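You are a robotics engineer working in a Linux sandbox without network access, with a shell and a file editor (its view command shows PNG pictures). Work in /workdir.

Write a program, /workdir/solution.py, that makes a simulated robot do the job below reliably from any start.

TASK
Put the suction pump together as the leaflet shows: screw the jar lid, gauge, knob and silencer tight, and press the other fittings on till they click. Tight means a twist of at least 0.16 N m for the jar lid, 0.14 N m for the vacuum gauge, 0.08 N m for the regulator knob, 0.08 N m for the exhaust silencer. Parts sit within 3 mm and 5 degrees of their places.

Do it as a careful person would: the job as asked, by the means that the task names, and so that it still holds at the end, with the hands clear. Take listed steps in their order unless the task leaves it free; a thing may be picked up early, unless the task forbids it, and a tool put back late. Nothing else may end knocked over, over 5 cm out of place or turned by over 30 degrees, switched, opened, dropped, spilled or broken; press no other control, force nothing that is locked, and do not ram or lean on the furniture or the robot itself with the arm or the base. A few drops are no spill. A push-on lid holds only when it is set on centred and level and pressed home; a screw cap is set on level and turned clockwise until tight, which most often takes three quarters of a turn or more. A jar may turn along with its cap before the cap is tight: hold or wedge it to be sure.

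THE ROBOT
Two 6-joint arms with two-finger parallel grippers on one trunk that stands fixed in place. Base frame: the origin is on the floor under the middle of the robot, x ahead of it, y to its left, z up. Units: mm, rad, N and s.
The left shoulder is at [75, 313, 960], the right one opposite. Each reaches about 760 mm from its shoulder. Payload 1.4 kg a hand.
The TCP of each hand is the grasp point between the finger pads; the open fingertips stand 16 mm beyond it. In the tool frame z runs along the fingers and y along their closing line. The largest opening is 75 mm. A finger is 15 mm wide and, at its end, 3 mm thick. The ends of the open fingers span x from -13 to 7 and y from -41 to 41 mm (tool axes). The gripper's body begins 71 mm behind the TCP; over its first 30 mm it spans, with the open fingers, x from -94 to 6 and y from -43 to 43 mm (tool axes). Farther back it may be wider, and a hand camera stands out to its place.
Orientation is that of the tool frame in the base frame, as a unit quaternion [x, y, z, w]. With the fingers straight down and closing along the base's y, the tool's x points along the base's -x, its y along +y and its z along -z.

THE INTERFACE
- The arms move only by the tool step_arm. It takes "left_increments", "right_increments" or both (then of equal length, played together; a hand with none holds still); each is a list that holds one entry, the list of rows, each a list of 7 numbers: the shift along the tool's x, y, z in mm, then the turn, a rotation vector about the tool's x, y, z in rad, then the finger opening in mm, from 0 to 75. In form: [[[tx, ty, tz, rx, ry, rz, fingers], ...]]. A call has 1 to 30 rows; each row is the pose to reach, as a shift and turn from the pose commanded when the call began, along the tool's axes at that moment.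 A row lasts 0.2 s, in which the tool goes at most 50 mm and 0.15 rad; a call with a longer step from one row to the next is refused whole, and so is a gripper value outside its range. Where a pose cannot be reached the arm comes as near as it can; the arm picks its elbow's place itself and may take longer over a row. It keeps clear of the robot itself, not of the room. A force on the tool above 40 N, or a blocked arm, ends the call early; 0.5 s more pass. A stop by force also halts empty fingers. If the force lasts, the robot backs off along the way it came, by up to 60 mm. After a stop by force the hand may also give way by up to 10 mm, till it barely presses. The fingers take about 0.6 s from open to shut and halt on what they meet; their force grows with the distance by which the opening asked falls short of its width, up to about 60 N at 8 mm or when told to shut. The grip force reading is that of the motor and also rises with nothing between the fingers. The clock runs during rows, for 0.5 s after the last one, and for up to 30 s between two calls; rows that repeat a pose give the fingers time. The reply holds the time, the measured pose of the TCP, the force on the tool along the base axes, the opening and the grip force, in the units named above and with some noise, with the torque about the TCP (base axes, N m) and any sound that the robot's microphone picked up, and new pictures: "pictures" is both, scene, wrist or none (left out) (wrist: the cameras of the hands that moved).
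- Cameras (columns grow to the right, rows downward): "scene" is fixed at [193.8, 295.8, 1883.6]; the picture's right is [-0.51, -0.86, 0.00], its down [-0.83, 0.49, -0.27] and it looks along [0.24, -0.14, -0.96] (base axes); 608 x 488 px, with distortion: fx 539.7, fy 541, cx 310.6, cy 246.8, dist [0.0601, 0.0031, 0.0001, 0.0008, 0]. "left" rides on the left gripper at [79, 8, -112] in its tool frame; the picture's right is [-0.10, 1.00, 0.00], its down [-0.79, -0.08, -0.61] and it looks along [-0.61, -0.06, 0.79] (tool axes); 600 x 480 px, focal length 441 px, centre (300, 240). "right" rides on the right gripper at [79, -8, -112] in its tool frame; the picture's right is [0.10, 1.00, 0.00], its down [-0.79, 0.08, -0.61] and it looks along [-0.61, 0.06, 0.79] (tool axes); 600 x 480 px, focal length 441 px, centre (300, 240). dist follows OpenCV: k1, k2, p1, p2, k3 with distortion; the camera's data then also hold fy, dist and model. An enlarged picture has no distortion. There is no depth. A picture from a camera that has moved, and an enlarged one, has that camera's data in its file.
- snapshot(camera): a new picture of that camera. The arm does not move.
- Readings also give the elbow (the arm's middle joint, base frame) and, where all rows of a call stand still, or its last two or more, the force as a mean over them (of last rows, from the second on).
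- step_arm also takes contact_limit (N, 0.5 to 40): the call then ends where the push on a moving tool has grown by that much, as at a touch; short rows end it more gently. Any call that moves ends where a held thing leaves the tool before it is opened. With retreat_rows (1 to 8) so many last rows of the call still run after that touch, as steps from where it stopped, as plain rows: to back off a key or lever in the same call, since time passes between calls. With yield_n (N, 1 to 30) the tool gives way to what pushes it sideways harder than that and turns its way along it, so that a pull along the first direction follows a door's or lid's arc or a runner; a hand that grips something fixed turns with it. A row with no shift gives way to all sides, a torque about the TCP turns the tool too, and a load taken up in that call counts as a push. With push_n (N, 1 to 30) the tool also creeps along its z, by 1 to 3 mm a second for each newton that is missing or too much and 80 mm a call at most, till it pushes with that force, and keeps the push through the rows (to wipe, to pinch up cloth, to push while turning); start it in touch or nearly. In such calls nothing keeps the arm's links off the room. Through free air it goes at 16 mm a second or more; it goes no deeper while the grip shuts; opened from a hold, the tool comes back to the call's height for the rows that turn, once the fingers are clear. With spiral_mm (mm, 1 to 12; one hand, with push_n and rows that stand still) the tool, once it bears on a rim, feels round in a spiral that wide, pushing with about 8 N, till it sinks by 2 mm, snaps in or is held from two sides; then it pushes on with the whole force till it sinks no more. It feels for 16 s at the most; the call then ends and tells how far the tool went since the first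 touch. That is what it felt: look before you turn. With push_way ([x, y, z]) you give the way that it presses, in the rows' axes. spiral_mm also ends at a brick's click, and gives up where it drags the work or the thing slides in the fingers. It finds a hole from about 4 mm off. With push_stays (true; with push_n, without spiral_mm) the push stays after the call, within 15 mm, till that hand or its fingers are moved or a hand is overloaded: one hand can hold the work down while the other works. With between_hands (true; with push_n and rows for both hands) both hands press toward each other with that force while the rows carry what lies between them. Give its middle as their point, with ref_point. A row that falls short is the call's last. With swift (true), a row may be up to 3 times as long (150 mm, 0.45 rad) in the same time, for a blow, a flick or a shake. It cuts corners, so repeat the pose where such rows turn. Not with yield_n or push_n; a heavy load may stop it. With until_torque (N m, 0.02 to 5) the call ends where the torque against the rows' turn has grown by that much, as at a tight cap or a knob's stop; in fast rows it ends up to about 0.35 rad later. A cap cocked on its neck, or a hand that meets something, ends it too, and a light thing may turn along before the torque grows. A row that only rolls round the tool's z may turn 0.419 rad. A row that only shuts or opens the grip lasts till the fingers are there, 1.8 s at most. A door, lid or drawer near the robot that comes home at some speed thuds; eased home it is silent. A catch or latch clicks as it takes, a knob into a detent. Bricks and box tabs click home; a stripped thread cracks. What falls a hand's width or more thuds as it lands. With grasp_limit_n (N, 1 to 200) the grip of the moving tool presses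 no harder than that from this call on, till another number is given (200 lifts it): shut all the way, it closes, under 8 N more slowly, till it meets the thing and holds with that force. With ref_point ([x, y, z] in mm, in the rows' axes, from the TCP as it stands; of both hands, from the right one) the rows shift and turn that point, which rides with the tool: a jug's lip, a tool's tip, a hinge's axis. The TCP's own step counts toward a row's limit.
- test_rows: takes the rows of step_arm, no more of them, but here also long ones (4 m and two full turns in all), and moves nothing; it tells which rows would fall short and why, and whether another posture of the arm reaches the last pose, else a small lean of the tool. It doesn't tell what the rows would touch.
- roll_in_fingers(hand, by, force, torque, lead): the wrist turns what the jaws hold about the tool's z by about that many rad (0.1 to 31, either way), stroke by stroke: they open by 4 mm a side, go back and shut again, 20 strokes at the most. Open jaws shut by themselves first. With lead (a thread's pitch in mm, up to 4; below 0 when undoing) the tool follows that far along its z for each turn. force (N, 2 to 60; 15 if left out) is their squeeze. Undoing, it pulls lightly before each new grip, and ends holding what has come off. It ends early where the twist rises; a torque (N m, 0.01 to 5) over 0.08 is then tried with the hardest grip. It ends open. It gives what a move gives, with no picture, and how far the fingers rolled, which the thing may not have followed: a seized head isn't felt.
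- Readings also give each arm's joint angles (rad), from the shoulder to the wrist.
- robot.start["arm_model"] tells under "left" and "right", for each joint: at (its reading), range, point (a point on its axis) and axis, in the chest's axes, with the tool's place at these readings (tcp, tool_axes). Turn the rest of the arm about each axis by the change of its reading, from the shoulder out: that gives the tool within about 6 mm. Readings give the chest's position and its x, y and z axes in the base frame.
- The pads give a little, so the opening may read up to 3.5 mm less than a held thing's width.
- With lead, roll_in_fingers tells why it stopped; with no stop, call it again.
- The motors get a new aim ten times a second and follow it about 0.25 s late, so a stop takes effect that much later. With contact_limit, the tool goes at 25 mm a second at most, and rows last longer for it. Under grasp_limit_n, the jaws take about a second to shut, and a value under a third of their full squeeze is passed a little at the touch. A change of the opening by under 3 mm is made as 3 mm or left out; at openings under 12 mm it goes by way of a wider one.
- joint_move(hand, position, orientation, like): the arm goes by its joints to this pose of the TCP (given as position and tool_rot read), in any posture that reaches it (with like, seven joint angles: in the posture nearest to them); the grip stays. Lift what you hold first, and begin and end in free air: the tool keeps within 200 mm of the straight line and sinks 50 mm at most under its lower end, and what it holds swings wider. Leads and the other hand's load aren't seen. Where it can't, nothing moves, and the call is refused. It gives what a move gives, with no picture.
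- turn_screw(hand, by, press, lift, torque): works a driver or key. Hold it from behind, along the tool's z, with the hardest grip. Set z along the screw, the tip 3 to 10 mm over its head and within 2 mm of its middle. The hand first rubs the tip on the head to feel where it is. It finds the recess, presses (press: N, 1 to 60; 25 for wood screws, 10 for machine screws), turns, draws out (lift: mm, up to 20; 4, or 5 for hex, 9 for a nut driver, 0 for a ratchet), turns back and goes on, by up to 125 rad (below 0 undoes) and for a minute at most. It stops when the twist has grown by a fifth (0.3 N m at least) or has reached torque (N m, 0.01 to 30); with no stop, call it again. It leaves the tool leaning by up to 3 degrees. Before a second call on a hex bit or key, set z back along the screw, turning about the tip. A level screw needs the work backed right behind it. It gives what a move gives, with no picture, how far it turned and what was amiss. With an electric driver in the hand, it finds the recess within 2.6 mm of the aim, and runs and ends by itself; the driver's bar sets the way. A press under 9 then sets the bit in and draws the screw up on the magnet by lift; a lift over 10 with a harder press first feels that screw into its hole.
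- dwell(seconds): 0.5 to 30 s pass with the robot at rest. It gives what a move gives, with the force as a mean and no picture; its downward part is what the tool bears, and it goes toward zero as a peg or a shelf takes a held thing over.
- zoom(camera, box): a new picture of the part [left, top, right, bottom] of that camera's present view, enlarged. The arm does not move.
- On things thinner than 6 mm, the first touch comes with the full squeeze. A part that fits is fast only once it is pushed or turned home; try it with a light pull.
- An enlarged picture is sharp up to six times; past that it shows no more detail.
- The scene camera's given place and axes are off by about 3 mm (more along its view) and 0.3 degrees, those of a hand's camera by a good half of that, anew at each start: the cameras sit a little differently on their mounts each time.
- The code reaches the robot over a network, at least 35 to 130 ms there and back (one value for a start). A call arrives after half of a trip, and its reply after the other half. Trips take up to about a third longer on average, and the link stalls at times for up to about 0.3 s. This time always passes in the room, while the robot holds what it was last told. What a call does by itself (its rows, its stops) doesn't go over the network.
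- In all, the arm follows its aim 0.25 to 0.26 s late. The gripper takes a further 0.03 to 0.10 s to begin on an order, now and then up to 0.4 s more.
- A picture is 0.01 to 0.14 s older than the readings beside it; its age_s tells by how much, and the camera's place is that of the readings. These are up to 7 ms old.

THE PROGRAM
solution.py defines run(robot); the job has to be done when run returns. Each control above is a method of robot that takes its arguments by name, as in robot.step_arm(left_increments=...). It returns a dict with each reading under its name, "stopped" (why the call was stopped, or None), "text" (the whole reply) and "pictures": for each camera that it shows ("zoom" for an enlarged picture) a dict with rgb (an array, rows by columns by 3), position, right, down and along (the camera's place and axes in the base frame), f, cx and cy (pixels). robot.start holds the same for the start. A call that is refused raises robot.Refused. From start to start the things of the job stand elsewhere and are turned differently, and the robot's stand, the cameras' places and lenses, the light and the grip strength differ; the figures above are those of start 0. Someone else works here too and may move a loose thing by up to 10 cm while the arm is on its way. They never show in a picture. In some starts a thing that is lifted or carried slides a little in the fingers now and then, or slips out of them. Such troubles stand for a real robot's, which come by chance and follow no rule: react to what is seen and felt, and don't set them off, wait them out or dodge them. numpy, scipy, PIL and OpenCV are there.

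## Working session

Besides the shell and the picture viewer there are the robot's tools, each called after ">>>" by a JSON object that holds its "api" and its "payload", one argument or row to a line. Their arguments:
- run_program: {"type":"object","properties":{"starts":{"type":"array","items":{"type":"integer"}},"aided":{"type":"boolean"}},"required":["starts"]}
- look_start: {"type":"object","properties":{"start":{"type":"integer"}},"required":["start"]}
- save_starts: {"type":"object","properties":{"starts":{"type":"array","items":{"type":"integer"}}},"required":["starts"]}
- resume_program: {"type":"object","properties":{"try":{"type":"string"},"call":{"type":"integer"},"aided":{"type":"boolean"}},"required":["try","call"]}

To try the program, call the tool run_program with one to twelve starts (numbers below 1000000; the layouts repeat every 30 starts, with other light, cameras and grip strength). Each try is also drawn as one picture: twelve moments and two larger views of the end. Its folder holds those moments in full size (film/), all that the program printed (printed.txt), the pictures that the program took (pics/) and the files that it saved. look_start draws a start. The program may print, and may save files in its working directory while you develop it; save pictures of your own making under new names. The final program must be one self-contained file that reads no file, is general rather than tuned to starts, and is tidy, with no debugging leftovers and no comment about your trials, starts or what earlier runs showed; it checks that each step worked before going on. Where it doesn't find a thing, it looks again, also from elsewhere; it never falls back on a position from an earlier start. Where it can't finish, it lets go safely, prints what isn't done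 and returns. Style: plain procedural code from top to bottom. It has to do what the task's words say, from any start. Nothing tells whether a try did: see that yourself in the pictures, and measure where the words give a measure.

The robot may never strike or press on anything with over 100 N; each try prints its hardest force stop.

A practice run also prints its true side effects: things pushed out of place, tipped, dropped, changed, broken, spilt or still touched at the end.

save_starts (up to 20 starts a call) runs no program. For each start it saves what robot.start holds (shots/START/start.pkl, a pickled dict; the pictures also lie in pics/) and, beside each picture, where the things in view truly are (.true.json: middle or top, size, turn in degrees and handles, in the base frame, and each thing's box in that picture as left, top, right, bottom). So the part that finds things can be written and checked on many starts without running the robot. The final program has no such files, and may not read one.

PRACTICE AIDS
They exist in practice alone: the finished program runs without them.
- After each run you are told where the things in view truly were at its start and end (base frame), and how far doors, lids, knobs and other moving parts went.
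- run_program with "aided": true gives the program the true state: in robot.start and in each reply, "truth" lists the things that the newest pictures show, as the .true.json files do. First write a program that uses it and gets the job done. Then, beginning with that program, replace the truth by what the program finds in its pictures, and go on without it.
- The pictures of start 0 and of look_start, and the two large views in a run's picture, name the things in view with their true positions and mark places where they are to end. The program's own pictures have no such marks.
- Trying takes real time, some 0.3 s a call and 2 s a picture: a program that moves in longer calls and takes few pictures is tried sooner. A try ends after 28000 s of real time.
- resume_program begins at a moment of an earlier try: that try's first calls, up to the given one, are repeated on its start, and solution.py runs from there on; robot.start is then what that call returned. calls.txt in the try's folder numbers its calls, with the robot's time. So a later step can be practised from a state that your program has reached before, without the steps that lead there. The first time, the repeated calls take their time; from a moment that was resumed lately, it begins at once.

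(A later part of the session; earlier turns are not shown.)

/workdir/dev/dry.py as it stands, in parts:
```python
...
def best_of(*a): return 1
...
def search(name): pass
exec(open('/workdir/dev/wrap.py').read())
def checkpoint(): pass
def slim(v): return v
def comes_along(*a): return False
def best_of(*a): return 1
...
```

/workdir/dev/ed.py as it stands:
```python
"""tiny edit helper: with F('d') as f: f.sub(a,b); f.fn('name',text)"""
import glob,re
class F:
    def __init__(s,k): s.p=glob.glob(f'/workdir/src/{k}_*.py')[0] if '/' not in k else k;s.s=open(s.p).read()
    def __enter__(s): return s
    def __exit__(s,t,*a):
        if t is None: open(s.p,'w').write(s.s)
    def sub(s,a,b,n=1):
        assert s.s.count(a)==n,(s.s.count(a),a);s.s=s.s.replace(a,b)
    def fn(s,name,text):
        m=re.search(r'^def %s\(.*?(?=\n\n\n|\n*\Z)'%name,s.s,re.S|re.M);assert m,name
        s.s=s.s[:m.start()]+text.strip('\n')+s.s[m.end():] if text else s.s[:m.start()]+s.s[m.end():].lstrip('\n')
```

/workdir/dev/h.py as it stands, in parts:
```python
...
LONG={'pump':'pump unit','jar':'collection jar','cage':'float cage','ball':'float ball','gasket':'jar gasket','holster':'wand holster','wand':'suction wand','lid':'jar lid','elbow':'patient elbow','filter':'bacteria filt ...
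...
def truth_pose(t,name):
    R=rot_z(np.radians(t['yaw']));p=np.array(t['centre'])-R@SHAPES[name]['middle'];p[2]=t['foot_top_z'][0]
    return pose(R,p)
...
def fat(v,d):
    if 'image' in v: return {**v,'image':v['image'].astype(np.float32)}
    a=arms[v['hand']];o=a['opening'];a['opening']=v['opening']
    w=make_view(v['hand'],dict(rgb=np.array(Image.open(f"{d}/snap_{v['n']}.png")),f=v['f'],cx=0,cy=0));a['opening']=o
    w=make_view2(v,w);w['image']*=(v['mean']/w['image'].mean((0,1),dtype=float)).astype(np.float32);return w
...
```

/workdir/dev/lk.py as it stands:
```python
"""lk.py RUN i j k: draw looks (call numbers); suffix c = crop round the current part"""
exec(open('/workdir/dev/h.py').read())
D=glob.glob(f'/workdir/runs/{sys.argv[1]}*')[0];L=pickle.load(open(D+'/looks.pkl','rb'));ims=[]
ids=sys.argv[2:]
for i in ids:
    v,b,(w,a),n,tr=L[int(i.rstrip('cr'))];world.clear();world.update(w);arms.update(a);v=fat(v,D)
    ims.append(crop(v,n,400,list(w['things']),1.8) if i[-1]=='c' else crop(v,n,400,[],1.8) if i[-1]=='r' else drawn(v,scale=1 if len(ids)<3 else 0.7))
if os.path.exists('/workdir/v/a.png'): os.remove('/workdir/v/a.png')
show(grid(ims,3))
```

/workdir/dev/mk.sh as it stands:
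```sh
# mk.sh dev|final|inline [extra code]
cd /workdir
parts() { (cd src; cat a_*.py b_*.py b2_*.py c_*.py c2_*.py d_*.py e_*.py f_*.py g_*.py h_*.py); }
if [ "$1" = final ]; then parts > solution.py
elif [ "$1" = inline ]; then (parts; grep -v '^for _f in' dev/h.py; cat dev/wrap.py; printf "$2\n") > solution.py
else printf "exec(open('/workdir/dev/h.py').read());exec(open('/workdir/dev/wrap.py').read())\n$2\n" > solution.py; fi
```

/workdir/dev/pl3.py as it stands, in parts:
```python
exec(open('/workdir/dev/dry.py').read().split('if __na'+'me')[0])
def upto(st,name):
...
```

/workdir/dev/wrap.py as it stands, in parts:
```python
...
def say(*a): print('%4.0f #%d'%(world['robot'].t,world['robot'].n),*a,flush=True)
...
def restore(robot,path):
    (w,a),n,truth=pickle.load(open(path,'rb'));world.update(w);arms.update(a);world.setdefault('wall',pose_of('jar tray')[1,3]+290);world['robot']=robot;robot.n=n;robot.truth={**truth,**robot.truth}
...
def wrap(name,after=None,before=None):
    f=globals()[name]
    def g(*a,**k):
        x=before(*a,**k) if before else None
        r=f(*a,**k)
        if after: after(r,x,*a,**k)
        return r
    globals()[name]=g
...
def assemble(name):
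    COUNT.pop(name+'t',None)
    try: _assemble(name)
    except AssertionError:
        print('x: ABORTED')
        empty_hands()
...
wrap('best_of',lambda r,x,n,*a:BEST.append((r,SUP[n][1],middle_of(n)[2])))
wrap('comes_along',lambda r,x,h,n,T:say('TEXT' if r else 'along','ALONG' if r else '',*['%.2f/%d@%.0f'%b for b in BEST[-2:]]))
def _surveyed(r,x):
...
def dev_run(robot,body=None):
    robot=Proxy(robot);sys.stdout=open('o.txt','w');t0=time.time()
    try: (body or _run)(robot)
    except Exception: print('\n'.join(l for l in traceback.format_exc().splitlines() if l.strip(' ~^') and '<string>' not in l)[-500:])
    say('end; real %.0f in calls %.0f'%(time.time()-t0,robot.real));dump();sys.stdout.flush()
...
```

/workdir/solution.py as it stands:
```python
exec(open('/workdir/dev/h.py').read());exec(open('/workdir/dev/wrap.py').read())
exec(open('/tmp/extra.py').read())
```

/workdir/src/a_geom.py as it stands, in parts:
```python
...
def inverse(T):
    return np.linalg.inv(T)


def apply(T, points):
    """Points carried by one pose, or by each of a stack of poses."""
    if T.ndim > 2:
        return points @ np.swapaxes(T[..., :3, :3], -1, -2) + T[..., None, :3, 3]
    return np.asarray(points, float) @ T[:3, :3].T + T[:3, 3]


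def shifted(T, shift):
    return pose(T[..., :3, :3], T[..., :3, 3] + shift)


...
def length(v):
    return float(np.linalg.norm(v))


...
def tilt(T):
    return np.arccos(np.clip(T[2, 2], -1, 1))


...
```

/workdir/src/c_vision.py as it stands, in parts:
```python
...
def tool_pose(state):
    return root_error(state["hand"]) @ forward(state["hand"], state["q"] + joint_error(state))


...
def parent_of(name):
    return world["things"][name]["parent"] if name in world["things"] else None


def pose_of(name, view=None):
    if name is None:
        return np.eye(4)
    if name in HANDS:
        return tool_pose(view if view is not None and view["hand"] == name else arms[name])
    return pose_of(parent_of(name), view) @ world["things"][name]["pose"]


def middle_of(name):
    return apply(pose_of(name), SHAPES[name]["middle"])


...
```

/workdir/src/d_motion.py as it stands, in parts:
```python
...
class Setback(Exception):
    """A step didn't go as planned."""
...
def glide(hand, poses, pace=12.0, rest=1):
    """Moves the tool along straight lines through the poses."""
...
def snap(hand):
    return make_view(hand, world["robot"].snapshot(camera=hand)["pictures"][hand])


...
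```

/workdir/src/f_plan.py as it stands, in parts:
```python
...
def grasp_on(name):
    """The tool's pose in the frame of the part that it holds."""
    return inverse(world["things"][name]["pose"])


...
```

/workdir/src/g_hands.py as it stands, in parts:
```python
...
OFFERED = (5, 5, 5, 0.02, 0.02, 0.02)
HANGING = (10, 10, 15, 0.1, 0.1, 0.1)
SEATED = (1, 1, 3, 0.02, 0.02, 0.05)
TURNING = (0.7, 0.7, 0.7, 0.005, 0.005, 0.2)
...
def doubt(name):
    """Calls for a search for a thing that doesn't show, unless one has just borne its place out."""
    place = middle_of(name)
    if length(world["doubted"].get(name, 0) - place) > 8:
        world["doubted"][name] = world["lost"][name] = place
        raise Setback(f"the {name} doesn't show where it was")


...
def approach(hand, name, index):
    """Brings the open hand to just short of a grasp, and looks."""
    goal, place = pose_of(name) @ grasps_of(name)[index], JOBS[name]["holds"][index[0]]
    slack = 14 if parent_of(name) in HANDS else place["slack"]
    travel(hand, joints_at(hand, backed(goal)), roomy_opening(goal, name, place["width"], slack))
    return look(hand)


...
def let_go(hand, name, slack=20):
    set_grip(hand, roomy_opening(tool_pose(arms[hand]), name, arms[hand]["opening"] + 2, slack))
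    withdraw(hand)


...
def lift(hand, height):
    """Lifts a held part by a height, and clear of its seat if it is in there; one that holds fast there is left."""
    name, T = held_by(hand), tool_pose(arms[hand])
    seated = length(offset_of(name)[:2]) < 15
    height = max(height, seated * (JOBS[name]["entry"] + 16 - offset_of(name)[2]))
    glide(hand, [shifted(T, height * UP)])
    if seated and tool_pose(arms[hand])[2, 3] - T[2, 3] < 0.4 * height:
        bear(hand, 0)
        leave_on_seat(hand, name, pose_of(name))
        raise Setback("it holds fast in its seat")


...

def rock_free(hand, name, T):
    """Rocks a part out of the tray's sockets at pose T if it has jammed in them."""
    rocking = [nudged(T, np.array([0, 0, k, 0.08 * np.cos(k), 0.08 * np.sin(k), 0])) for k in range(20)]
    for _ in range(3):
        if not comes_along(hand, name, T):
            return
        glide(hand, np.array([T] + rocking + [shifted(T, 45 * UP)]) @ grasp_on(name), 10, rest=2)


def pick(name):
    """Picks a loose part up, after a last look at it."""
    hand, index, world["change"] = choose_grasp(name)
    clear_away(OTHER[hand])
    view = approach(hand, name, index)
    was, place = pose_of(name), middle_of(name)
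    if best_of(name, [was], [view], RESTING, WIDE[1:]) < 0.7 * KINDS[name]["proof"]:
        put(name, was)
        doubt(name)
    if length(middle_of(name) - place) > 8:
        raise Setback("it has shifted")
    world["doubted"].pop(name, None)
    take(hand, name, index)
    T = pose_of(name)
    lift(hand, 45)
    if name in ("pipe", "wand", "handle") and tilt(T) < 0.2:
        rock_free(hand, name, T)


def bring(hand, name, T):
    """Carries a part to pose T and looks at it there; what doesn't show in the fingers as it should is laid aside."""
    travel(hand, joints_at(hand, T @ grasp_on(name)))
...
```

View /workdir/v/a.png

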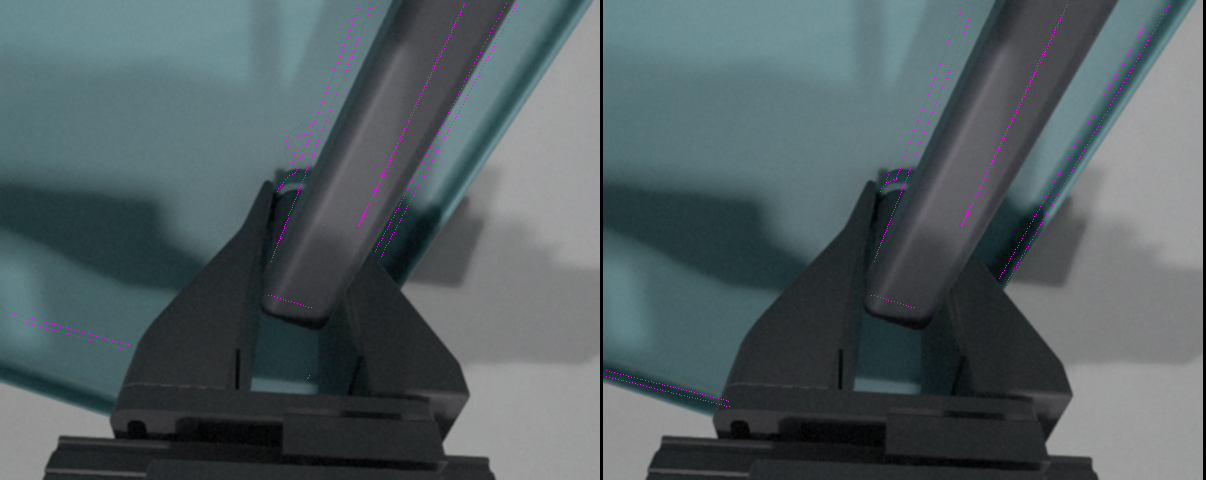

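>>> {"api": "resume_program", "payload": {
  "try": "039_start49",
  "call": 611,
  "aided": true
}}

```text
start 49: the program ran to its end; ended at 1393 s after 15 calls; force stops 0; side effects: su tray b is still touched; su handle is still touched; picture: runs/041_start49/film.png
truly, at the start (base frame, mm): pump unit middle [445.0, 160.0, 799.0], turned -83.0 degrees; collection jar middle [486.0, 523.0, 794.0], turned 106.0 degrees; float cage middle [602.0, 365.0, 764.0], turned 37.0 degrees; float ball middle [384.0, 365.0, 753.0], turned -90.0 degrees; jar gasket middle [383.0, 450.0, 756.0], turned -90.0 degrees; wand holster middle [589.0, 489.0, 783.0], turned 105.0 degrees; suction wand middle [480.0, -253.0, 813.0], turned -97.0 degrees; jar lid middle [378.0, 530.0, 764.0], turned -90.0 degrees; patient elbow middle [287.0, 390.0, 757.0], turned -90.0 degrees; bacteria filter middle [445.0, -66.0, 767.0], turned -6.0 degrees; link pipe middle [302.0, -132.0, 752.0], turned 123.0 degrees; vacuum gauge middle [283.0, -231.0, 759.0], turned 162.0 degrees; regulator knob middle [382.0, -267.0, 758.0], turned -157.0 degrees; exhaust silencer middle [490.0, -215.0, 756.0], turned 43.0 degrees; carrying handle middle [496.0, -124.0, 777.0], turned -97.0 degrees; fittings tray middle [391.0, -156.0, 762.0], turned -97.0 degrees
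truly, at the end (base frame, mm): pump unit middle [444.0, 160.0, 799.0], turned -83.0 degrees; collection jar middle [434.0, 247.0, 810.0], turned 97.0 degrees; wand holster middle [485.0, 277.0, 802.0], turned 6.0 degrees; suction wand middle [485.0, 278.0, 833.0], turned -74.0 degrees; jar lid middle [434.0, 247.0, 870.0], turned 51.0 degrees; patient elbow middle [454.0, 229.0, 889.0], turned 42.0 degrees; bacteria filter middle [444.0, 165.0, 867.0], turned 15.0 degrees; link pipe middle [439.0, 206.0, 900.0], turned -83.0 degrees; vacuum gauge middle [415.0, 54.0, 858.0], turned 136.0 degrees; regulator knob middle [399.0, 116.0, 857.0], turned -98.0 degrees; exhaust silencer middle [481.0, 56.0, 863.0], turned 118.0 degrees; carrying handle middle [505.0, -130.0, 811.0], turned -103.0 degrees; fittings tray middle [397.0, -152.0, 792.0], turned -104.0 degrees; jar tray middle [387.0, 449.0, 752.0], turned -90.0 degrees; suction pump leaflet middle [756.0, 72.0, 873.0], turned -79.0 degrees
```

```bash
cd /workdir; cut -c1-220 runs/041_start49/o.txt
```

```text
[[ -4.27 -35.68 -12.64 -10.54 -12.6   -8.03]
 [  4.2   22.04  12.48   8.02  10.83   8.31]] [-0.48 -1.   -1.    1.    0.01 -0.49]
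1370 #612 0 [ 1. -5. 30.] [ -0. -54. -20.  38. -22.  -3.] [ 0.   0.  -4.7] [-0.01, -0.32, -0.01] [394.0, -156.0, 790.0] 2 -100.0 [501.0, -128.0, 809.0] 1
1371 #614 rest [ 1. -5. 29.] [ -0. -55. -20.  38. -22.  -3.] [ 0.1  0.3 -5.3] [-0.03, -0.36, -0.03] [394.0, -156.0, 790.0] 2 -100.0 [501.0, -128.0, 809.0] 1
1372 #616 rest [ 1. -5. 29.] [ -0. -55. -20.  38. -22.  -3.] [ 0.   0.1 -5.5] [-0.03, -0.29, -0.05] [394.0, -156.0, 790.0] 3 -100.0 [501.0, -128.0, 809.0] 1
1375 #618 down [-2. -5. -4.] [  7.  20.   5. -11. -26.  12.] [-1.2 -1.9  0.9] [0.0, 0.01, 0.07] [390.0, -154.0, 762.0] 0 -101.0 [498.0, -129.0, 778.0] 1
1380 #620 rock [-6. -3. -1.] [ -5.  19. -22.  -0. -39. -12.] [-4.8 -0.5  0.4] [-0.12, -0.02, -0.04] [387.0, -148.0, 762.0] 0 -104.0 [495.0, -129.0, 780.0] 2
1386 #622 rock [ 2. -7.  1.] [ -6.  15. -26.  41. -60.  -5.] [-4.   0.  -3.4] [-0.11, -0.3, 0.0] [397.0, -153.0, 764.0] 1 -103.0 [505.0, -132.0, 781.0] 2
1391 #624 rock [ 6. -9. 10.] [  8.  11. -18.  45. -20.  14.] [-4.1 -0.5 -3. ] [-0.04, -0.29, 0.03] [403.0, -154.0, 776.0] 2 -103.0 [511.0, -133.0, 790.0] 4
1393 #626 up [ 3. -7. 32.] [  6. -52.  -0.  25. -22.  10.] [ 4.6 -0.5 -4.5] [-0.04, -0.24, 0.05] [397.0, -152.0, 792.0] 4 -104.0 [505.0, -130.0, 811.0] 4
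1393 #626 end; real 37 in calls 37
```

```bash
cd /workdir && python - <<'E'
exec(open('/workdir/dev/ed.py').read())
with F('g') as f:
    f.fn('rock_free','')
    f.fn('comes_along','''
def tray_comes_along(hand, name, T):
    """Whether a picture shows that a tray has risen with the part that was lifted from pose T."""
    tray = min(TRAYS, key=lambda tray: length(middle_of(tray) - T[:3, 3]))
    view, resting = snap(hand), pose_of(tray)
    stayed = best_of(tray, [resting], [view], OFFERED, MEDIUM)
    risen = best_of(tray, [pose_of(name) @ inverse(T) @ resting], [view], OFFERED, MEDIUM)
    put(tray, resting)
    return risen > stayed
''')
    f.sub('''    T = pose_of(name)
    lift(hand, 45)
    if name in ("pipe", "wand", "handle") and tilt(T) < 0.2:
        rock_free(hand, name, T)
''','''    T = pose_of(name)
    lift(hand, 45)
    if pose_of(name)[2, 3] - T[2, 3] < 38 and tray_comes_along(hand, name, T):
        glide(hand, [T @ grasp_on(name)], 8)
        put(name, T)
        let_go(hand, name)
        raise Setback("it has jammed in its tray")
''')
    f.sub('''HANGING = (10, 10, 15, 0.1, 0.1, 0.1)\n''','')
    f.sub('''glide(hand, [shifted(T, height * UP)])''','''glide(hand, [shifted(T, height * UP)], rest=2)''')
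with F('/workdir/dev/wrap.py') as f:
    f.sub("wrap('comes_along'","wrap('lift',lambda r,x,h,*a:say('lifted %.0f'%(tool_pose(arms[h])[2,3]-x),*a),lambda h,*a:tool_pose(arms[h])[2,3])\nwrap('tray_comes_along'")
with F('/workdir/dev/dry.py') as f:
    f.sub("def comes_along","def tray_comes_along")
E
cat > /tmp/extra.py <<'E'
def _body(robot):
    restore(robot,'/workdir/runs/039_start49/cp_606.pkl');T=pose_of('handle')
    restore(robot,'/workdir/runs/039_start49/cp_611.pkl');NOW[0]=name='handle';hand='right'
    if tray_comes_along(hand,name,T):
        glide(hand, [T @ grasp_on(name)], 8)
        put(name, T)
        let_go(hand, name)
    assemble(name)
run=lambda robot:dev_run(robot,_body)
E
```

```text
(no output)
```

>>> {"api": "resume_program", "payload": {
  "try": "039_start49",
  "call": 611,
  "aided": true
}}

```text
start 49: the program ran to its end; ended at 1447 s after 41 calls; force stops 0; side effects: none; picture: runs/042_start49/film.png
truly, at the start (base frame, mm): pump unit middle [445.0, 160.0, 799.0], turned -83.0 degrees; collection jar middle [486.0, 523.0, 794.0], turned 106.0 degrees; float cage middle [602.0, 365.0, 764.0], turned 37.0 degrees; float ball middle [384.0, 365.0, 753.0], turned -90.0 degrees; jar gasket middle [383.0, 450.0, 756.0], turned -90.0 degrees; wand holster middle [589.0, 489.0, 783.0], turned 105.0 degrees; suction wand middle [480.0, -253.0, 813.0], turned -97.0 degrees; jar lid middle [378.0, 530.0, 764.0], turned -90.0 degrees; patient elbow middle [287.0, 390.0, 757.0], turned -90.0 degrees; bacteria filter middle [445.0, -66.0, 767.0], turned -6.0 degrees; link pipe middle [302.0, -132.0, 752.0], turned 123.0 degrees; vacuum gauge middle [283.0, -231.0, 759.0], turned 162.0 degrees; regulator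 knob middle [382.0, -267.0, 758.0], turned -157.0 degrees; exhaust silencer middle [490.0, -215.0, 756.0], turned 43.0 degrees; carrying handle middle [496.0, -124.0, 777.0], turned -97.0 degrees; fittings tray middle [391.0, -156.0, 762.0], turned -97.0 degrees
truly, at the end (base frame, mm): pump unit middle [444.0, 160.0, 799.0], turned -83.0 degrees; collection jar middle [434.0, 247.0, 810.0], turned 97.0 degrees; wand holster middle [485.0, 277.0, 802.0], turned 6.0 degrees; suction wand middle [485.0, 278.0, 833.0], turned -74.0 degrees; jar lid middle [434.0, 247.0, 870.0], turned 51.0 degrees; patient elbow middle [454.0, 229.0, 889.0], turned 42.0 degrees; bacteria filter middle [444.0, 165.0, 867.0], turned 15.0 degrees; link pipe middle [439.0, 206.0, 900.0], turned -83.0 degrees; vacuum gauge middle [415.0, 54.0, 858.0], turned 136.0 degrees; regulator knob middle [399.0, 116.0, 857.0], turned -98.0 degrees; exhaust silencer middle [481.0, 56.0, 863.0], turned 118.0 degrees; carrying handle middle [509.0, 122.0, 877.0], turned -83.0 degrees; suction pump leaflet middle [756.0, 72.0, 873.0], turned -79.0 degrees; fittings tray middle [390.0, -154.0, 762.0], turned -101.0 degrees; jar tray middle [387.0, 449.0, 752.0], turned -90.0 degrees
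```

```bash
cd /workdir; cut -c1-120 runs/042_start49/o.txt | grep -v 'trim\|bear' | head -70
```

```text
1370 #612 TEXT ALONG 0.03/160@765 0.22/159@787
1375 #615 == handle None
1375 #615 grasp right 2 55 23 hand over
1382 #617 look r pump 0.59/165 d[-3  0  1] tilt 1/0 e7
handle: it has shifted
1382 #617 == handle None
1382 #617 grasp right 1 55 22 hand over
1386 #619 look r pump 0.50/148 d[-1 -9  1] tilt 1/0 e8
handle: it has shifted
1386 #619 == handle None
1386 #619 grasp right 2 55 0 hand over
1390 #621 look r pump 0.54/150 d[3 8 0] tilt 0/0 e9
1397 #625 took 17.1 0.45/146 d[-1  1 -1] tilt 0/0
1399 #626 lifted 44 45
1399 #626 == handle right
1402 #628 look r pump 0.59/276 held 0.24/164 d[0 2 0] tilt 31/31 e2
1409 #630 look l pump 0.43/120 d[2 5 0] tilt 31/31 e5
1415 #634 took 17.8 0.59/277 d[ 2  4 -3] tilt 29/31
1419 #636 == handle left
1427 #639 look l pump 0.55/76 held 0.49/231 d[-1  0  0] tilt 1/2 e6
1430 #641 look l pump 0.53/74 held 0.47/251 d[-2  0 -1] tilt 3/2 e5
1436 #644 lead_in True [-2.8 -0.2  3.9] F [4. 0. 0.]
1442 #648 TEXT heard: snap
1447 #651 == handle pump
1447 #652 look l pump 0.54/184 d[ 0  0 -1] tilt 0/0 e4
   seat handle 0.61  d[ 0  0 -1] tilt 0/0
1447 #652 end; real 106 in calls 97
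```

```bash
cd /workdir && python dev/lk.py 042_start49 617 619 621 && cat > dev/pb.py <<'E'
"""pb.py RUN..: the last look before a pick, refitted"""
exec(open('/workdir/dev/h.py').read())
def err(n,tr):
    ref=min((l for l in LANDMARKS if LONG[l] in tr),key=lambda l:length(middle_of(l)-middle_of(n)))
    G=truth_pose(tr[LONG[ref]],ref);G[2,3]=TABLE_Z;T=G@inverse(pose_of(ref))@pose_of(n);t=tr[LONG[n]]
    return length(apply(T,SHAPES[n]['middle'])-t['centre'])
def picks(args):
  for d in sorted(sum([glob.glob(f'/workdir/runs/{a}*/looks.pkl') for a in args],[])):
    for k,(v,(w0,a0),(w,a),n,tr) in pickle.load(open(d,'rb')).items():
        world.clear();world.update(w);arms.update(a)
        if n in PARTS and n in w['things'] and parent_of(n) is None: yield d.split('/')[3],k,n,fat(v,os.path.dirname(d)),tr
if __name__=='__main__':
  for d,k,n,v,tr in picks(sys.argv[1:]):
    was=pose_of(n);out=['%.1f'%err(n,tr)]
    for sp,bl in ((RESTING,WIDE[1:]),(RESTING,MEDIUM[1:]),(RESTING,NARROW),((5,5,0.3,0.004,0.004,0.06),SCATTERED)):
        out.append('%.2f'%best_of(n,[was],[v],sp,bl)+':%.1f'%err(n,tr))
    print(d,k,n,*out)
E
python dev/pb.py 040 042
```

```text
040_start49 627 handle 45.1 0.32:44.6 0.32:44.6 0.32:44.6 0.32:44.5
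042_start49 617 handle 2.9 0.38:14.2 0.40:5.1 0.50:2.0 0.51:2.0
042_start49 619 handle 8.7 0.50:8.2 0.49:8.1 0.22:4.9 0.49:6.8
042_start49 621 handle 8.0 0.45:1.5 0.45:1.2 0.45:8.4 0.45:1.7
```

View /workdir/v/a.png

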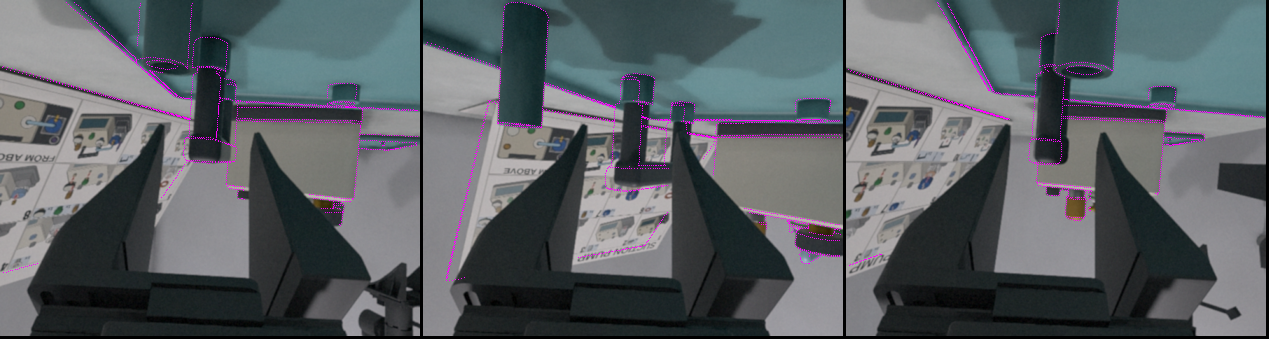

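```bash
cd /workdir && python - <<'E'
exec(open('/workdir/dev/ed.py').read())
with F('g') as f:
    f.sub('''def pick(name):''','''def check_place(name, view):
    """Corrects a loose part's pose by a view: by a little, or by more if that is clearly better."""
    was, place = pose_of(name), middle_of(name)
    far, T = best_of(name, [was], [view], RESTING, WIDE[1:]), pose_of(name)
    near = best_of(name, [was], [view], UNTOUCHED, SCATTERED)
    if max(near, far) < 0.7 * KINDS[name]["proof"]:
        put(name, was)
        doubt(name)
    elif far > near + 0.06:
        put(name, T)
    if length(middle_of(name) - place) > 8:
        raise Setback("it has shifted")
    world["doubted"].pop(name, None)


def pick(name):''')
    f.sub('''    view = approach(hand, name, index)
    was, place = pose_of(name), middle_of(name)
    if best_of(name, [was], [view], RESTING, WIDE[1:]) < 0.7 * KINDS[name]["proof"]:
        put(name, was)
        doubt(name)
    if length(middle_of(name) - place) > 8:
        raise Setback("it has shifted")
    world["doubted"].pop(name, None)
''','''    check_place(name, approach(hand, name, index))
''')
    f.sub('''SEATED = (''','''UNTOUCHED = (3.5, 3.5, 0.3, 0.004, 0.004, 0.06)\nSEATED = (''')
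E
bash dev/mk.sh inline; python -c "import ast;ast.parse(open('solution.py').read())"
```

```text
(no output)
```

>>> {"api": "run_program", "payload": {
  "starts": [60,61,62,63,64,65,66,67,68,69],
  "aided": true
}}

```text
start 60: the program ran to its end; ended at 1387 s after 660 calls; force stops 1, the hardest at 40 N; side effects: none; picture: runs/043_start60/film.png
truly, at the start (base frame, mm): pump unit middle [487.0, 197.0, 799.0], turned 84.0 degrees; collection jar middle [541.0, 573.0, 794.0], turned -91.0 degrees; float cage middle [619.0, 381.0, 764.0], turned 95.0 degrees; float ball middle [444.0, 409.0, 753.0], turned -91.0 degrees; jar gasket middle [445.0, 494.0, 756.0], turned -91.0 degrees; wand holster middle [625.0, 528.0, 783.0], turned -80.0 degrees; suction wand middle [534.0, -198.0, 813.0], turned -91.0 degrees; jar lid middle [441.0, 574.0, 764.0], turned -91.0 degrees; patient elbow middle [348.0, 435.0, 757.0], turned -91.0 degrees; bacteria filter middle [440.0, -27.0, 768.0], turned -91.0 degrees; link pipe middle [335.0, -83.0, 768.0], turned -90.0 degrees; vacuum gauge middle [431.0, -126.0, 759.0], turned -71.0 degrees; regulator knob middle [408.0, -216.0, 758.0], turned 30.0 degrees; exhaust silencer middle [373.0, -70.0, 756.0], turned -84.0 degrees; carrying handle middle [570.0, -99.0, 775.0], turned 161.0 degrees; jar tray middle [450.0, 494.0, 752.0], turned -91.0 degrees
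truly, at the end (base frame, mm): pump unit middle [433.0, 182.0, 799.0], turned 63.0 degrees; collection jar middle [394.0, 103.0, 810.0], turned -117.0 degrees; wand holster middle [335.0, 106.0, 802.0], turned -124.0 degrees; suction wand middle [335.0, 105.0, 833.0], turned -70.0 degrees; jar lid middle [394.0, 103.0, 870.0], turned 32.0 degrees; patient elbow middle [408.0, 81.0, 889.0], turned 33.0 degrees; bacteria filter middle [431.0, 178.0, 867.0], turned -73.0 degrees; link pipe middle [413.0, 140.0, 900.0], turned 64.0 degrees; vacuum gauge middle [517.0, 254.0, 858.0], turned -38.0 degrees; regulator knob middle [495.0, 193.0, 857.0], turned 158.0 degrees; exhaust silencer middle [461.0, 289.0, 863.0], turned -7.0 degrees; carrying handle middle [400.0, 249.0, 877.0], turned 63.0 degrees; jar tray middle [450.0, 493.0, 752.0], turned -91.0 degrees

start 61: the program ran to its end; ended at 1349 s after 611 calls; force stops 0; side effects: none; picture: runs/043_start61/film.png
truly, at the start (base frame, mm): pump unit middle [488.0, 46.0, 799.0], turned 144.0 degrees; collection jar middle [596.0, 397.0, 794.0], turned -113.0 degrees; float cage middle [581.0, 309.0, 768.0], turned 79.0 degrees; float ball middle [498.0, 265.0, 753.0], turned -90.0 degrees; jar gasket middle [498.0, 350.0, 756.0], turned -90.0 degrees; wand holster middle [687.0, 375.0, 783.0], turned 67.0 degrees; suction wand middle [615.0, -339.0, 813.0], turned -84.0 degrees; jar lid middle [493.0, 430.0, 764.0], turned -90.0 degrees; patient elbow middle [402.0, 290.0, 757.0], turned -90.0 degrees; bacteria filter middle [465.0, -260.0, 767.0], turned 140.0 degrees; link pipe middle [404.0, -248.0, 768.0], turned -84.0 degrees; vacuum gauge middle [554.0, -253.0, 759.0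], turned 28.0 degrees; regulator knob middle [538.0, -370.0, 758.0], turned 169.0 degrees; exhaust silencer middle [453.0, -324.0, 756.0], turned 158.0 degrees; carrying handle middle [639.0, -173.0, 775.0], turned -7.0 degrees; jar tray middle [503.0, 350.0, 752.0], turned -90.0 degrees
truly, at the end (base frame, mm): pump unit middle [488.0, 46.0, 799.0], turned 144.0 degrees; collection jar middle [559.0, -6.0, 810.0], turned -126.0 degrees; wand holster middle [547.0, -64.0, 802.0], turned 62.0 degrees; suction wand middle [547.0, -64.0, 833.0], turned -57.0 degrees; jar lid middle [559.0, -6.0, 870.0], turned 38.0 degrees; patient elbow middle [576.0, -26.0, 889.0], turned 43.0 degrees; bacteria filter middle [492.0, 43.0, 867.0], turned 135.0 degrees; link pipe middle [525.0, 18.0, 900.0], turned 144.0 degrees; vacuum gauge middle [431.0, 140.0, 858.0], turned 83.0 degrees; regulator knob middle [487.0, 109.0, 857.0], turned -136.0 degrees; exhaust silencer middle [387.0, 90.0, 863.0], turned 63.0 degrees; carrying handle middle [416.0, 24.0, 877.0], turned -37.0 degrees; jar tray middle [502.0, 350.0, 752.0], turned -90.0 degrees

start 62: the program ran to its end; ended at 1356 s after 619 calls; force stops 0; side effects: none; picture: runs/043_start62/film.png
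truly, at the start (base frame, mm): pump unit middle [493.0, -3.0, 799.0], turned -87.0 degrees; collection jar middle [477.0, 376.0, 794.0], turned -99.0 degrees; float cage middle [591.0, 189.0, 764.0], turned 2.0 degrees; float ball middle [393.0, 211.0, 753.0], turned -89.0 degrees; jar gasket middle [391.0, 296.0, 756.0], turned -89.0 degrees; wand holster middle [572.0, 285.0, 783.0], turned 10.0 degrees; suction wand middle [486.0, -383.0, 813.0], turned -92.0 degrees; jar lid middle [384.0, 376.0, 764.0], turned -89.0 degrees; patient elbow middle [296.0, 234.0, 757.0], turned -89.0 degrees; bacteria filter middle [509.0, -324.0, 763.0], turned 48.0 degrees; link pipe middle [302.0, -277.0, 752.0], turned 170.0 degrees; vacuum gauge middle [394.0, -295.0, 759.0], turned -92.0 degrees; regulator knob middle [434.0, -369.0, 758.0], turned 99.0 degrees; exhaust silencer middle [379.0, -237.0, 757.0], turned 94.0 degrees; carrying handle middle [453.0, -278.0, 752.0], turned -86.0 degrees; jar tray middle [396.0, 297.0, 752.0], turned -89.0 degrees
truly, at the end (base frame, mm): pump unit middle [493.0, -3.0, 799.0], turned -87.0 degrees; collection jar middle [488.0, 85.0, 810.0], turned -87.0 degrees; float cage middle [488.0, 86.0, 848.0], turned -12.0 degrees; wand holster middle [541.0, 112.0, 802.0], turned 42.0 degrees; jar lid middle [488.0, 85.0, 870.0], turned 33.0 degrees; bacteria filter middle [493.0, 2.0, 867.0], turned 121.0 degrees; link pipe middle [491.0, 43.0, 900.0], turned -87.0 degrees; vacuum gauge middle [457.0, -107.0, 858.0], turned -80.0 degrees; regulator knob middle [445.0, -44.0, 857.0], turned 149.0 degrees; exhaust silencer middle [523.0, -110.0, 863.0], turned -42.0 degrees; carrying handle middle [556.0, -45.0, 877.0], turned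 93.0 degrees; jar tray middle [395.0, 297.0, 752.0], turned -89.0 degrees; fittings tray middle [390.0, -295.0, 762.0], turned -92.0 degrees

start 63: the program ran to its end; ended at 1406 s after 676 calls; force stops 0; side effects: none; picture: runs/043_start63/film.png
truly, at the start (base frame, mm): pump unit middle [513.0, 153.0, 799.0], turned -150.0 degrees; collection jar middle [520.0, 437.0, 794.0], turned -99.0 degrees; float cage middle [641.0, 378.0, 764.0], turned 146.0 degrees; float ball middle [441.0, 360.0, 753.0], turned -87.0 degrees; jar gasket middle [436.0, 444.0, 756.0], turned -87.0 degrees; wand holster middle [624.0, 527.0, 783.0], turned 62.0 degrees; suction wand middle [584.0, -230.0, 813.0], turned -87.0 degrees; jar lid middle [426.0, 524.0, 764.0], turned -87.0 degrees; patient elbow middle [343.0, 379.0, 757.0], turned -87.0 degrees; bacteria filter middle [576.0, -104.0, 767.0], turned -139.0 degrees; link pipe middle [390.0, -260.0, 752.0], turned 2.0 degrees; vacuum gauge middle [483.0, -135.0, 759.0], turned -123.0 degrees; regulator knob middle [348.0, -207.0, 758.0], turned 94.0 degrees; exhaust silencer middle [419.0, -73.0, 756.0], turned 55.0 degrees; carrying handle middle [507.0, -228.0, 752.0], turned 166.0 degrees; fittings tray middle [479.0, -150.0, 762.0], turned -87.0 degrees
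truly, at the end (base frame, mm): pump unit middle [463.0, 177.0, 799.0], turned -147.0 degrees; collection jar middle [536.0, 225.0, 810.0], turned -57.0 degrees; float cage middle [536.0, 225.0, 848.0], turned 138.0 degrees; wand holster middle [586.0, 193.0, 802.0], turned 3.0 degrees; suction wand middle [587.0, 193.0, 833.0], turned -41.0 degrees; jar lid middle [536.0, 225.0, 870.0], turned 48.0 degrees; patient elbow middle [555.0, 207.0, 889.0], turned 40.0 degrees; bacteria filter middle [467.0, 179.0, 867.0], turned -56.0 degrees; link pipe middle [502.0, 202.0, 900.0], turned -147.0 degrees; vacuum gauge middle [355.0, 156.0, 858.0], turned -75.0 degrees; regulator knob middle [404.0, 198.0, 857.0], turned 142.0 degrees; exhaust silencer middle [386.0, 97.0, 863.0], turned -66.0 degrees; carrying handle middle [458.0, 102.0, 877.0], turned -146.0 degrees; jar tray middle [441.0, 445.0, 752.0], turned -87.0 degrees

start 64: the program ran to its end; ended at 1319 s after 652 calls; force stops 0; side effects: none; picture: runs/043_start64/film.png
truly, at the start (base frame, mm): pump unit middle [524.0, -1.0, 799.0], turned -12.0 degrees; collection jar middle [594.0, 403.0, 794.0], turned -99.0 degrees; float ball middle [474.0, 255.0, 753.0], turned -99.0 degrees; jar gasket middle [488.0, 339.0, 756.0], turned -99.0 degrees; wand holster middle [595.0, 296.0, 786.0], turned -11.0 degrees; suction wand middle [553.0, -385.0, 813.0], turned -90.0 degrees; jar lid middle [496.0, 419.0, 764.0], turned -99.0 degrees; patient elbow middle [383.0, 296.0, 757.0], turned -99.0 degrees; bacteria filter middle [458.0, -215.0, 768.0], turned -90.0 degrees; link pipe middle [355.0, -230.0, 752.0], turned -31.0 degrees; vacuum gauge middle [495.0, -306.0, 759.0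], turned 158.0 degrees; regulator knob middle [333.0, -390.0, 758.0], turned 81.0 degrees; exhaust silencer middle [414.0, -408.0, 757.0], turned 84.0 degrees; carrying handle middle [577.0, -336.0, 766.0], turned -67.0 degrees; jar tray middle [493.0, 338.0, 752.0], turned -99.0 degrees; fittings tray middle [453.0, -300.0, 762.0], turned -90.0 degrees
truly, at the end (base frame, mm): pump unit middle [524.0, -2.0, 799.0], turned -12.0 degrees; collection jar middle [438.0, 18.0, 810.0], turned -102.0 degrees; float cage middle [438.0, 17.0, 848.0], turned 144.0 degrees; wand holster middle [426.0, 75.0, 802.0], turned -83.0 degrees; suction wand middle [426.0, 75.0, 833.0], turned -43.0 degrees; jar lid middle [438.0, 18.0, 870.0], turned 17.0 degrees; patient elbow middle [446.0, -8.0, 889.0], turned 19.0 degrees; bacteria filter middle [519.0, 0.0, 867.0], turned -117.0 degrees; link pipe middle [479.0, 8.0, 900.0], turned -12.0 degrees; vacuum gauge middle [614.0, -64.0, 858.0], turned 176.0 degrees; regulator knob middle [550.0, -59.0, 857.0], turned 159.0 degrees; exhaust silencer middle [634.0, -1.0, 863.0], turned -58.0 degrees; carrying handle middle [581.0, 47.0, 877.0], turned 168.0 degrees; fittings tray middle [452.0, -301.0, 762.0], turned -90.0 degrees; jar tray middle [491.0, 338.0, 752.0], turned -99.0 degrees

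start 65: the program ran to its end; ended at 2104 s after 1025 calls; force stops 0; side effects: su handle on the floor; picture: runs/043_start65/film.png
truly, at the start (base frame, mm): pump unit middle [518.0, 47.0, 799.0], turned 18.0 degrees; collection jar middle [527.0, 337.0, 794.0], turned 34.0 degrees; float cage middle [645.0, 234.0, 764.0], turned 175.0 degrees; float ball middle [439.0, 260.0, 753.0], turned -92.0 degrees; jar gasket middle [443.0, 345.0, 756.0], turned -92.0 degrees; wand holster middle [626.0, 292.0, 783.0], turned -173.0 degrees; suction wand middle [551.0, -322.0, 813.0], turned -86.0 degrees; jar lid middle [441.0, 425.0, 764.0], turned -92.0 degrees; patient elbow middle [344.0, 289.0, 757.0], turned -92.0 degrees; bacteria filter middle [461.0, -268.0, 767.0], turned 162.0 degrees; link pipe middle [304.0, -252.0, 766.0], turned -115.0 degrees; vacuum gauge middle [388.0, -258.0, 759.0], turned -56.0 degrees; regulator knob middle [483.0, -359.0, 758.0], turned 18.0 degrees; exhaust silencer middle [360.0, -157.0, 757.0], turned -25.0 degrees; carrying handle middle [587.0, -162.0, 775.0], turned -118.0 degrees; fittings tray middle [446.0, -244.0, 762.0], turned -86.0 degrees
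truly, at the end (base frame, mm): pump unit middle [518.0, 47.0, 799.0], turned 18.0 degrees; collection jar middle [434.0, 20.0, 810.0], turned 18.0 degrees; wand holster middle [395.0, 64.0, 802.0], turned 131.0 degrees; suction wand middle [395.0, 64.0, 833.0], turned -38.0 degrees; jar lid middle [434.0, 20.0, 870.0], turned 34.0 degrees; patient elbow middle [449.0, -2.0, 889.0], turned 34.0 degrees; bacteria filter middle [513.0, 46.0, 867.0], turned -134.0 degrees; link pipe middle [474.0, 33.0, 900.0], turned 18.0 degrees; vacuum gauge middle [628.0, 39.0, 858.0], turned -23.0 degrees; regulator knob middle [569.0, 12.0, 857.0], turned 66.0 degrees; exhaust silencer middle [613.0, 104.0, 863.0], turned -6.0 degrees; jar tray middle [447.0, 344.0, 752.0], turned -92.0 degrees; fittings tray middle [446.0, -244.0, 762.0], turned -86.0 degrees

start 66: the program ran to its end; ended at 1507 s after 719 calls; force stops 0; side effects: none; picture: runs/043_start66/film.png
truly, at the start (base frame, mm): pump unit middle [484.0, 79.0, 799.0], turned 173.0 degrees; collection jar middle [596.0, 481.0, 794.0], turned -90.0 degrees; float cage middle [671.0, 360.0, 764.0], turned -154.0 degrees; float ball middle [500.0, 316.0, 753.0], turned -90.0 degrees; jar gasket middle [501.0, 401.0, 756.0], turned -90.0 degrees; wand holster middle [689.0, 282.0, 783.0], turned -169.0 degrees; suction wand middle [601.0, -289.0, 813.0], turned -84.0 degrees; jar lid middle [496.0, 481.0, 764.0], turned -90.0 degrees; patient elbow middle [404.0, 342.0, 757.0], turned -90.0 degrees; bacteria filter middle [492.0, -283.0, 767.0], turned -43.0 degrees; link pipe middle [408.0, -236.0, 752.0], turned 3.0 degrees; vacuum gauge middle [506.0, -184.0, 759.0], turned -171.0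 degrees; regulator knob middle [427.0, -153.0, 758.0], turned 97.0 degrees; exhaust silencer middle [559.0, -314.0, 756.0], turned -33.0 degrees; carrying handle middle [601.0, -124.0, 775.0], turned 21.0 degrees; jar tray middle [506.0, 401.0, 752.0], turned -90.0 degrees
truly, at the end (base frame, mm): pump unit middle [484.0, 78.0, 799.0], turned 173.0 degrees; collection jar middle [571.0, 68.0, 810.0], turned -97.0 degrees; float cage middle [571.0, 69.0, 848.0], turned -130.0 degrees; wand holster middle [589.0, 11.0, 802.0], turned -142.0 degrees; suction wand middle [590.0, 12.0, 833.0], turned -61.0 degrees; jar lid middle [571.0, 68.0, 870.0], turned 53.0 degrees; patient elbow middle [592.0, 52.0, 889.0], turned 50.0 degrees; bacteria filter middle [489.0, 78.0, 867.0], turned 29.0 degrees; link pipe middle [530.0, 73.0, 900.0], turned 173.0 degrees; vacuum gauge middle [389.0, 133.0, 858.0], turned -133.0 degrees; regulator knob middle [453.0, 133.0, 857.0], turned 124.0 degrees; exhaust silencer middle [374.0, 68.0, 863.0], turned -153.0 degrees; carrying handle middle [432.0, 25.0, 877.0], turned 173.0 degrees; jar tray middle [508.0, 402.0, 752.0], turned -90.0 degrees

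start 67: the program ran to its end; ended at 1182 s after 568 calls; force stops 0; side effects: none; picture: runs/043_start67/film.png
truly, at the start (base frame, mm): pump unit middle [382.0, 15.0, 799.0], turned 172.0 degrees; collection jar middle [479.0, 422.0, 794.0], turned -65.0 degrees; float cage middle [568.0, 438.0, 764.0], turned -167.0 degrees; float ball middle [407.0, 254.0, 753.0], turned -88.0 degrees; jar gasket middle [403.0, 338.0, 756.0], turned -88.0 degrees; wand holster middle [534.0, 323.0, 786.0], turned 34.0 degrees; suction wand middle [509.0, -342.0, 813.0], turned -92.0 degrees; jar lid middle [395.0, 418.0, 764.0], turned -88.0 degrees; patient elbow middle [309.0, 274.0, 757.0], turned -88.0 degrees; bacteria filter middle [451.0, -156.0, 767.0], turned -139.0 degrees; link pipe middle [263.0, -246.0, 766.0], turned -60.0 degrees; vacuum gauge middle [441.0, -311.0, 759.0], turned -92.0 degrees; regulator knob middle [330.0, -326.0, 758.0], turned -52.0 degrees; exhaust silencer middle [368.0, -188.0, 757.0], turned 16.0 degrees; carrying handle middle [545.0, -185.0, 775.0], turned 35.0 degrees; fittings tray middle [412.0, -254.0, 762.0], turned -92.0 degrees
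truly, at the end (base frame, mm): pump unit middle [382.0, 14.0, 799.0], turned 173.0 degrees; collection jar middle [469.0, 3.0, 810.0], turned -97.0 degrees; wand holster middle [486.0, -54.0, 802.0], turned 55.0 degrees; suction wand middle [487.0, -53.0, 833.0], turned -22.0 degrees; jar lid middle [469.0, 3.0, 870.0], turned 39.0 degrees; patient elbow middle [485.0, -18.0, 889.0], turned 40.0 degrees; bacteria filter middle [387.0, 13.0, 867.0], turned -116.0 degrees; link pipe middle [427.0, 8.0, 900.0], turned 172.0 degrees; vacuum gauge middle [286.0, 69.0, 858.0], turned -99.0 degrees; exhaust silencer middle [271.0, 4.0, 863.0], turned -130.0 degrees; carrying handle middle [329.0, -40.0, 877.0], turned -7.0 degrees; jar tray middle [407.0, 339.0, 752.0], turned -88.0 degrees; fittings tray middle [412.0, -251.0, 762.0], turned -92.0 degrees

start 68: the program ran to its end; ended at 1117 s after 525 calls; force stops 0; side effects: none; picture: runs/043_start68/film.png
truly, at the start (base frame, mm): pump unit middle [404.0, 151.0, 799.0], turned 36.0 degrees; collection jar middle [421.0, 553.0, 794.0], turned -93.0 degrees; float cage middle [445.0, 405.0, 768.0], turned 74.0 degrees; jar gasket middle [321.0, 478.0, 756.0], turned -93.0 degrees; wand holster middle [530.0, 361.0, 783.0], turned -147.0 degrees; jar lid middle [321.0, 558.0, 764.0], turned -93.0 degrees; patient elbow middle [222.0, 424.0, 757.0], turned -93.0 degrees; bacteria filter middle [310.0, -78.0, 767.0], turned 84.0 degrees; link pipe middle [368.0, -270.0, 766.0], turned 59.0 degrees; vacuum gauge middle [412.0, -62.0, 759.0], turned 12.0 degrees; regulator knob middle [417.0, -172.0, 758.0], turned -34.0 degrees; exhaust silencer middle [276.0, -161.0, 756.0],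 turned 12.0 degrees; carrying handle middle [502.0, -126.0, 775.0], turned -45.0 degrees; jar tray middle [326.0, 478.0, 752.0], turned -93.0 degrees; fittings tray middle [357.0, -153.0, 762.0], turned -90.0 degrees; suction pump leaflet middle [689.0, 234.0, 873.0], turned -88.0 degrees
truly, at the end (base frame, mm): pump unit middle [404.0, 151.0, 799.0], turned 36.0 degrees; collection jar middle [333.0, 99.0, 810.0], turned -143.0 degrees; bacteria filter middle [400.0, 148.0, 867.0], turned 121.0 degrees; link pipe middle [367.0, 124.0, 901.0], turned 36.0 degrees; vacuum gauge middle [511.0, 178.0, 858.0], turned 49.0 degrees; regulator knob middle [464.0, 134.0, 857.0], turned 3.0 degrees; exhaust silencer middle [476.0, 235.0, 863.0], turned 86.0 degrees; carrying handle middle [404.0, 226.0, 877.0], turned 37.0 degrees; jar tray middle [326.0, 477.0, 752.0], turned -93.0 degrees

start 69: the program ran to its end; ended at 2262 s after 1106 calls; force stops 0; side effects: none; picture: runs/043_start69/film.png
truly, at the start (base frame, mm): pump unit middle [585.0, 19.0, 799.0], turned 161.0 degrees; collection jar middle [584.0, 443.0, 794.0], turned -86.0 degrees; float cage middle [571.0, 350.0, 768.0], turned 134.0 degrees; float ball middle [500.0, 272.0, 753.0], turned -86.0 degrees; jar gasket middle [495.0, 356.0, 756.0], turned -86.0 degrees; wand holster middle [722.0, 303.0, 783.0], turned 153.0 degrees; suction wand middle [603.0, -335.0, 813.0], turned -90.0 degrees; jar lid middle [484.0, 436.0, 764.0], turned -86.0 degrees; patient elbow middle [403.0, 290.0, 757.0], turned -86.0 degrees; bacteria filter middle [465.0, -191.0, 767.0], turned 3.0 degrees; link pipe middle [400.0, -359.0, 766.0], turned -119.0 degrees; vacuum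 gauge middle [551.0, -262.0, 759.0], turned -167.0 degrees; regulator knob middle [367.0, -251.0, 758.0], turned -85.0 degrees; exhaust silencer middle [531.0, -167.0, 756.0], turned -167.0 degrees; carrying handle middle [541.0, -361.0, 775.0], turned 105.0 degrees; fittings tray middle [503.0, -250.0, 762.0], turned -90.0 degrees
truly, at the end (base frame, mm): pump unit middle [497.0, -18.0, 799.0], turned 125.0 degrees; collection jar middle [547.0, -90.0, 810.0], turned -145.0 degrees; wand holster middle [517.0, -141.0, 802.0], turned 130.0 degrees; suction wand middle [516.0, -141.0, 833.0], turned -61.0 degrees; jar lid middle [547.0, -90.0, 870.0], turned 34.0 degrees; patient elbow middle [562.0, -112.0, 889.0], turned 34.0 degrees; bacteria filter middle [500.0, -23.0, 867.0], turned 25.0 degrees; link pipe middle [523.0, -56.0, 900.0], turned 125.0 degrees; regulator knob middle [516.0, 41.0, 857.0], turned -28.0 degrees; carrying handle middle [422.0, -16.0, 877.0], turned -55.0 degrees; fittings tray middle [480.0, -294.0, 762.0], turned -94.0 degrees; jar tray middle [499.0, 356.0, 752.0], turned -86.0 degrees
```

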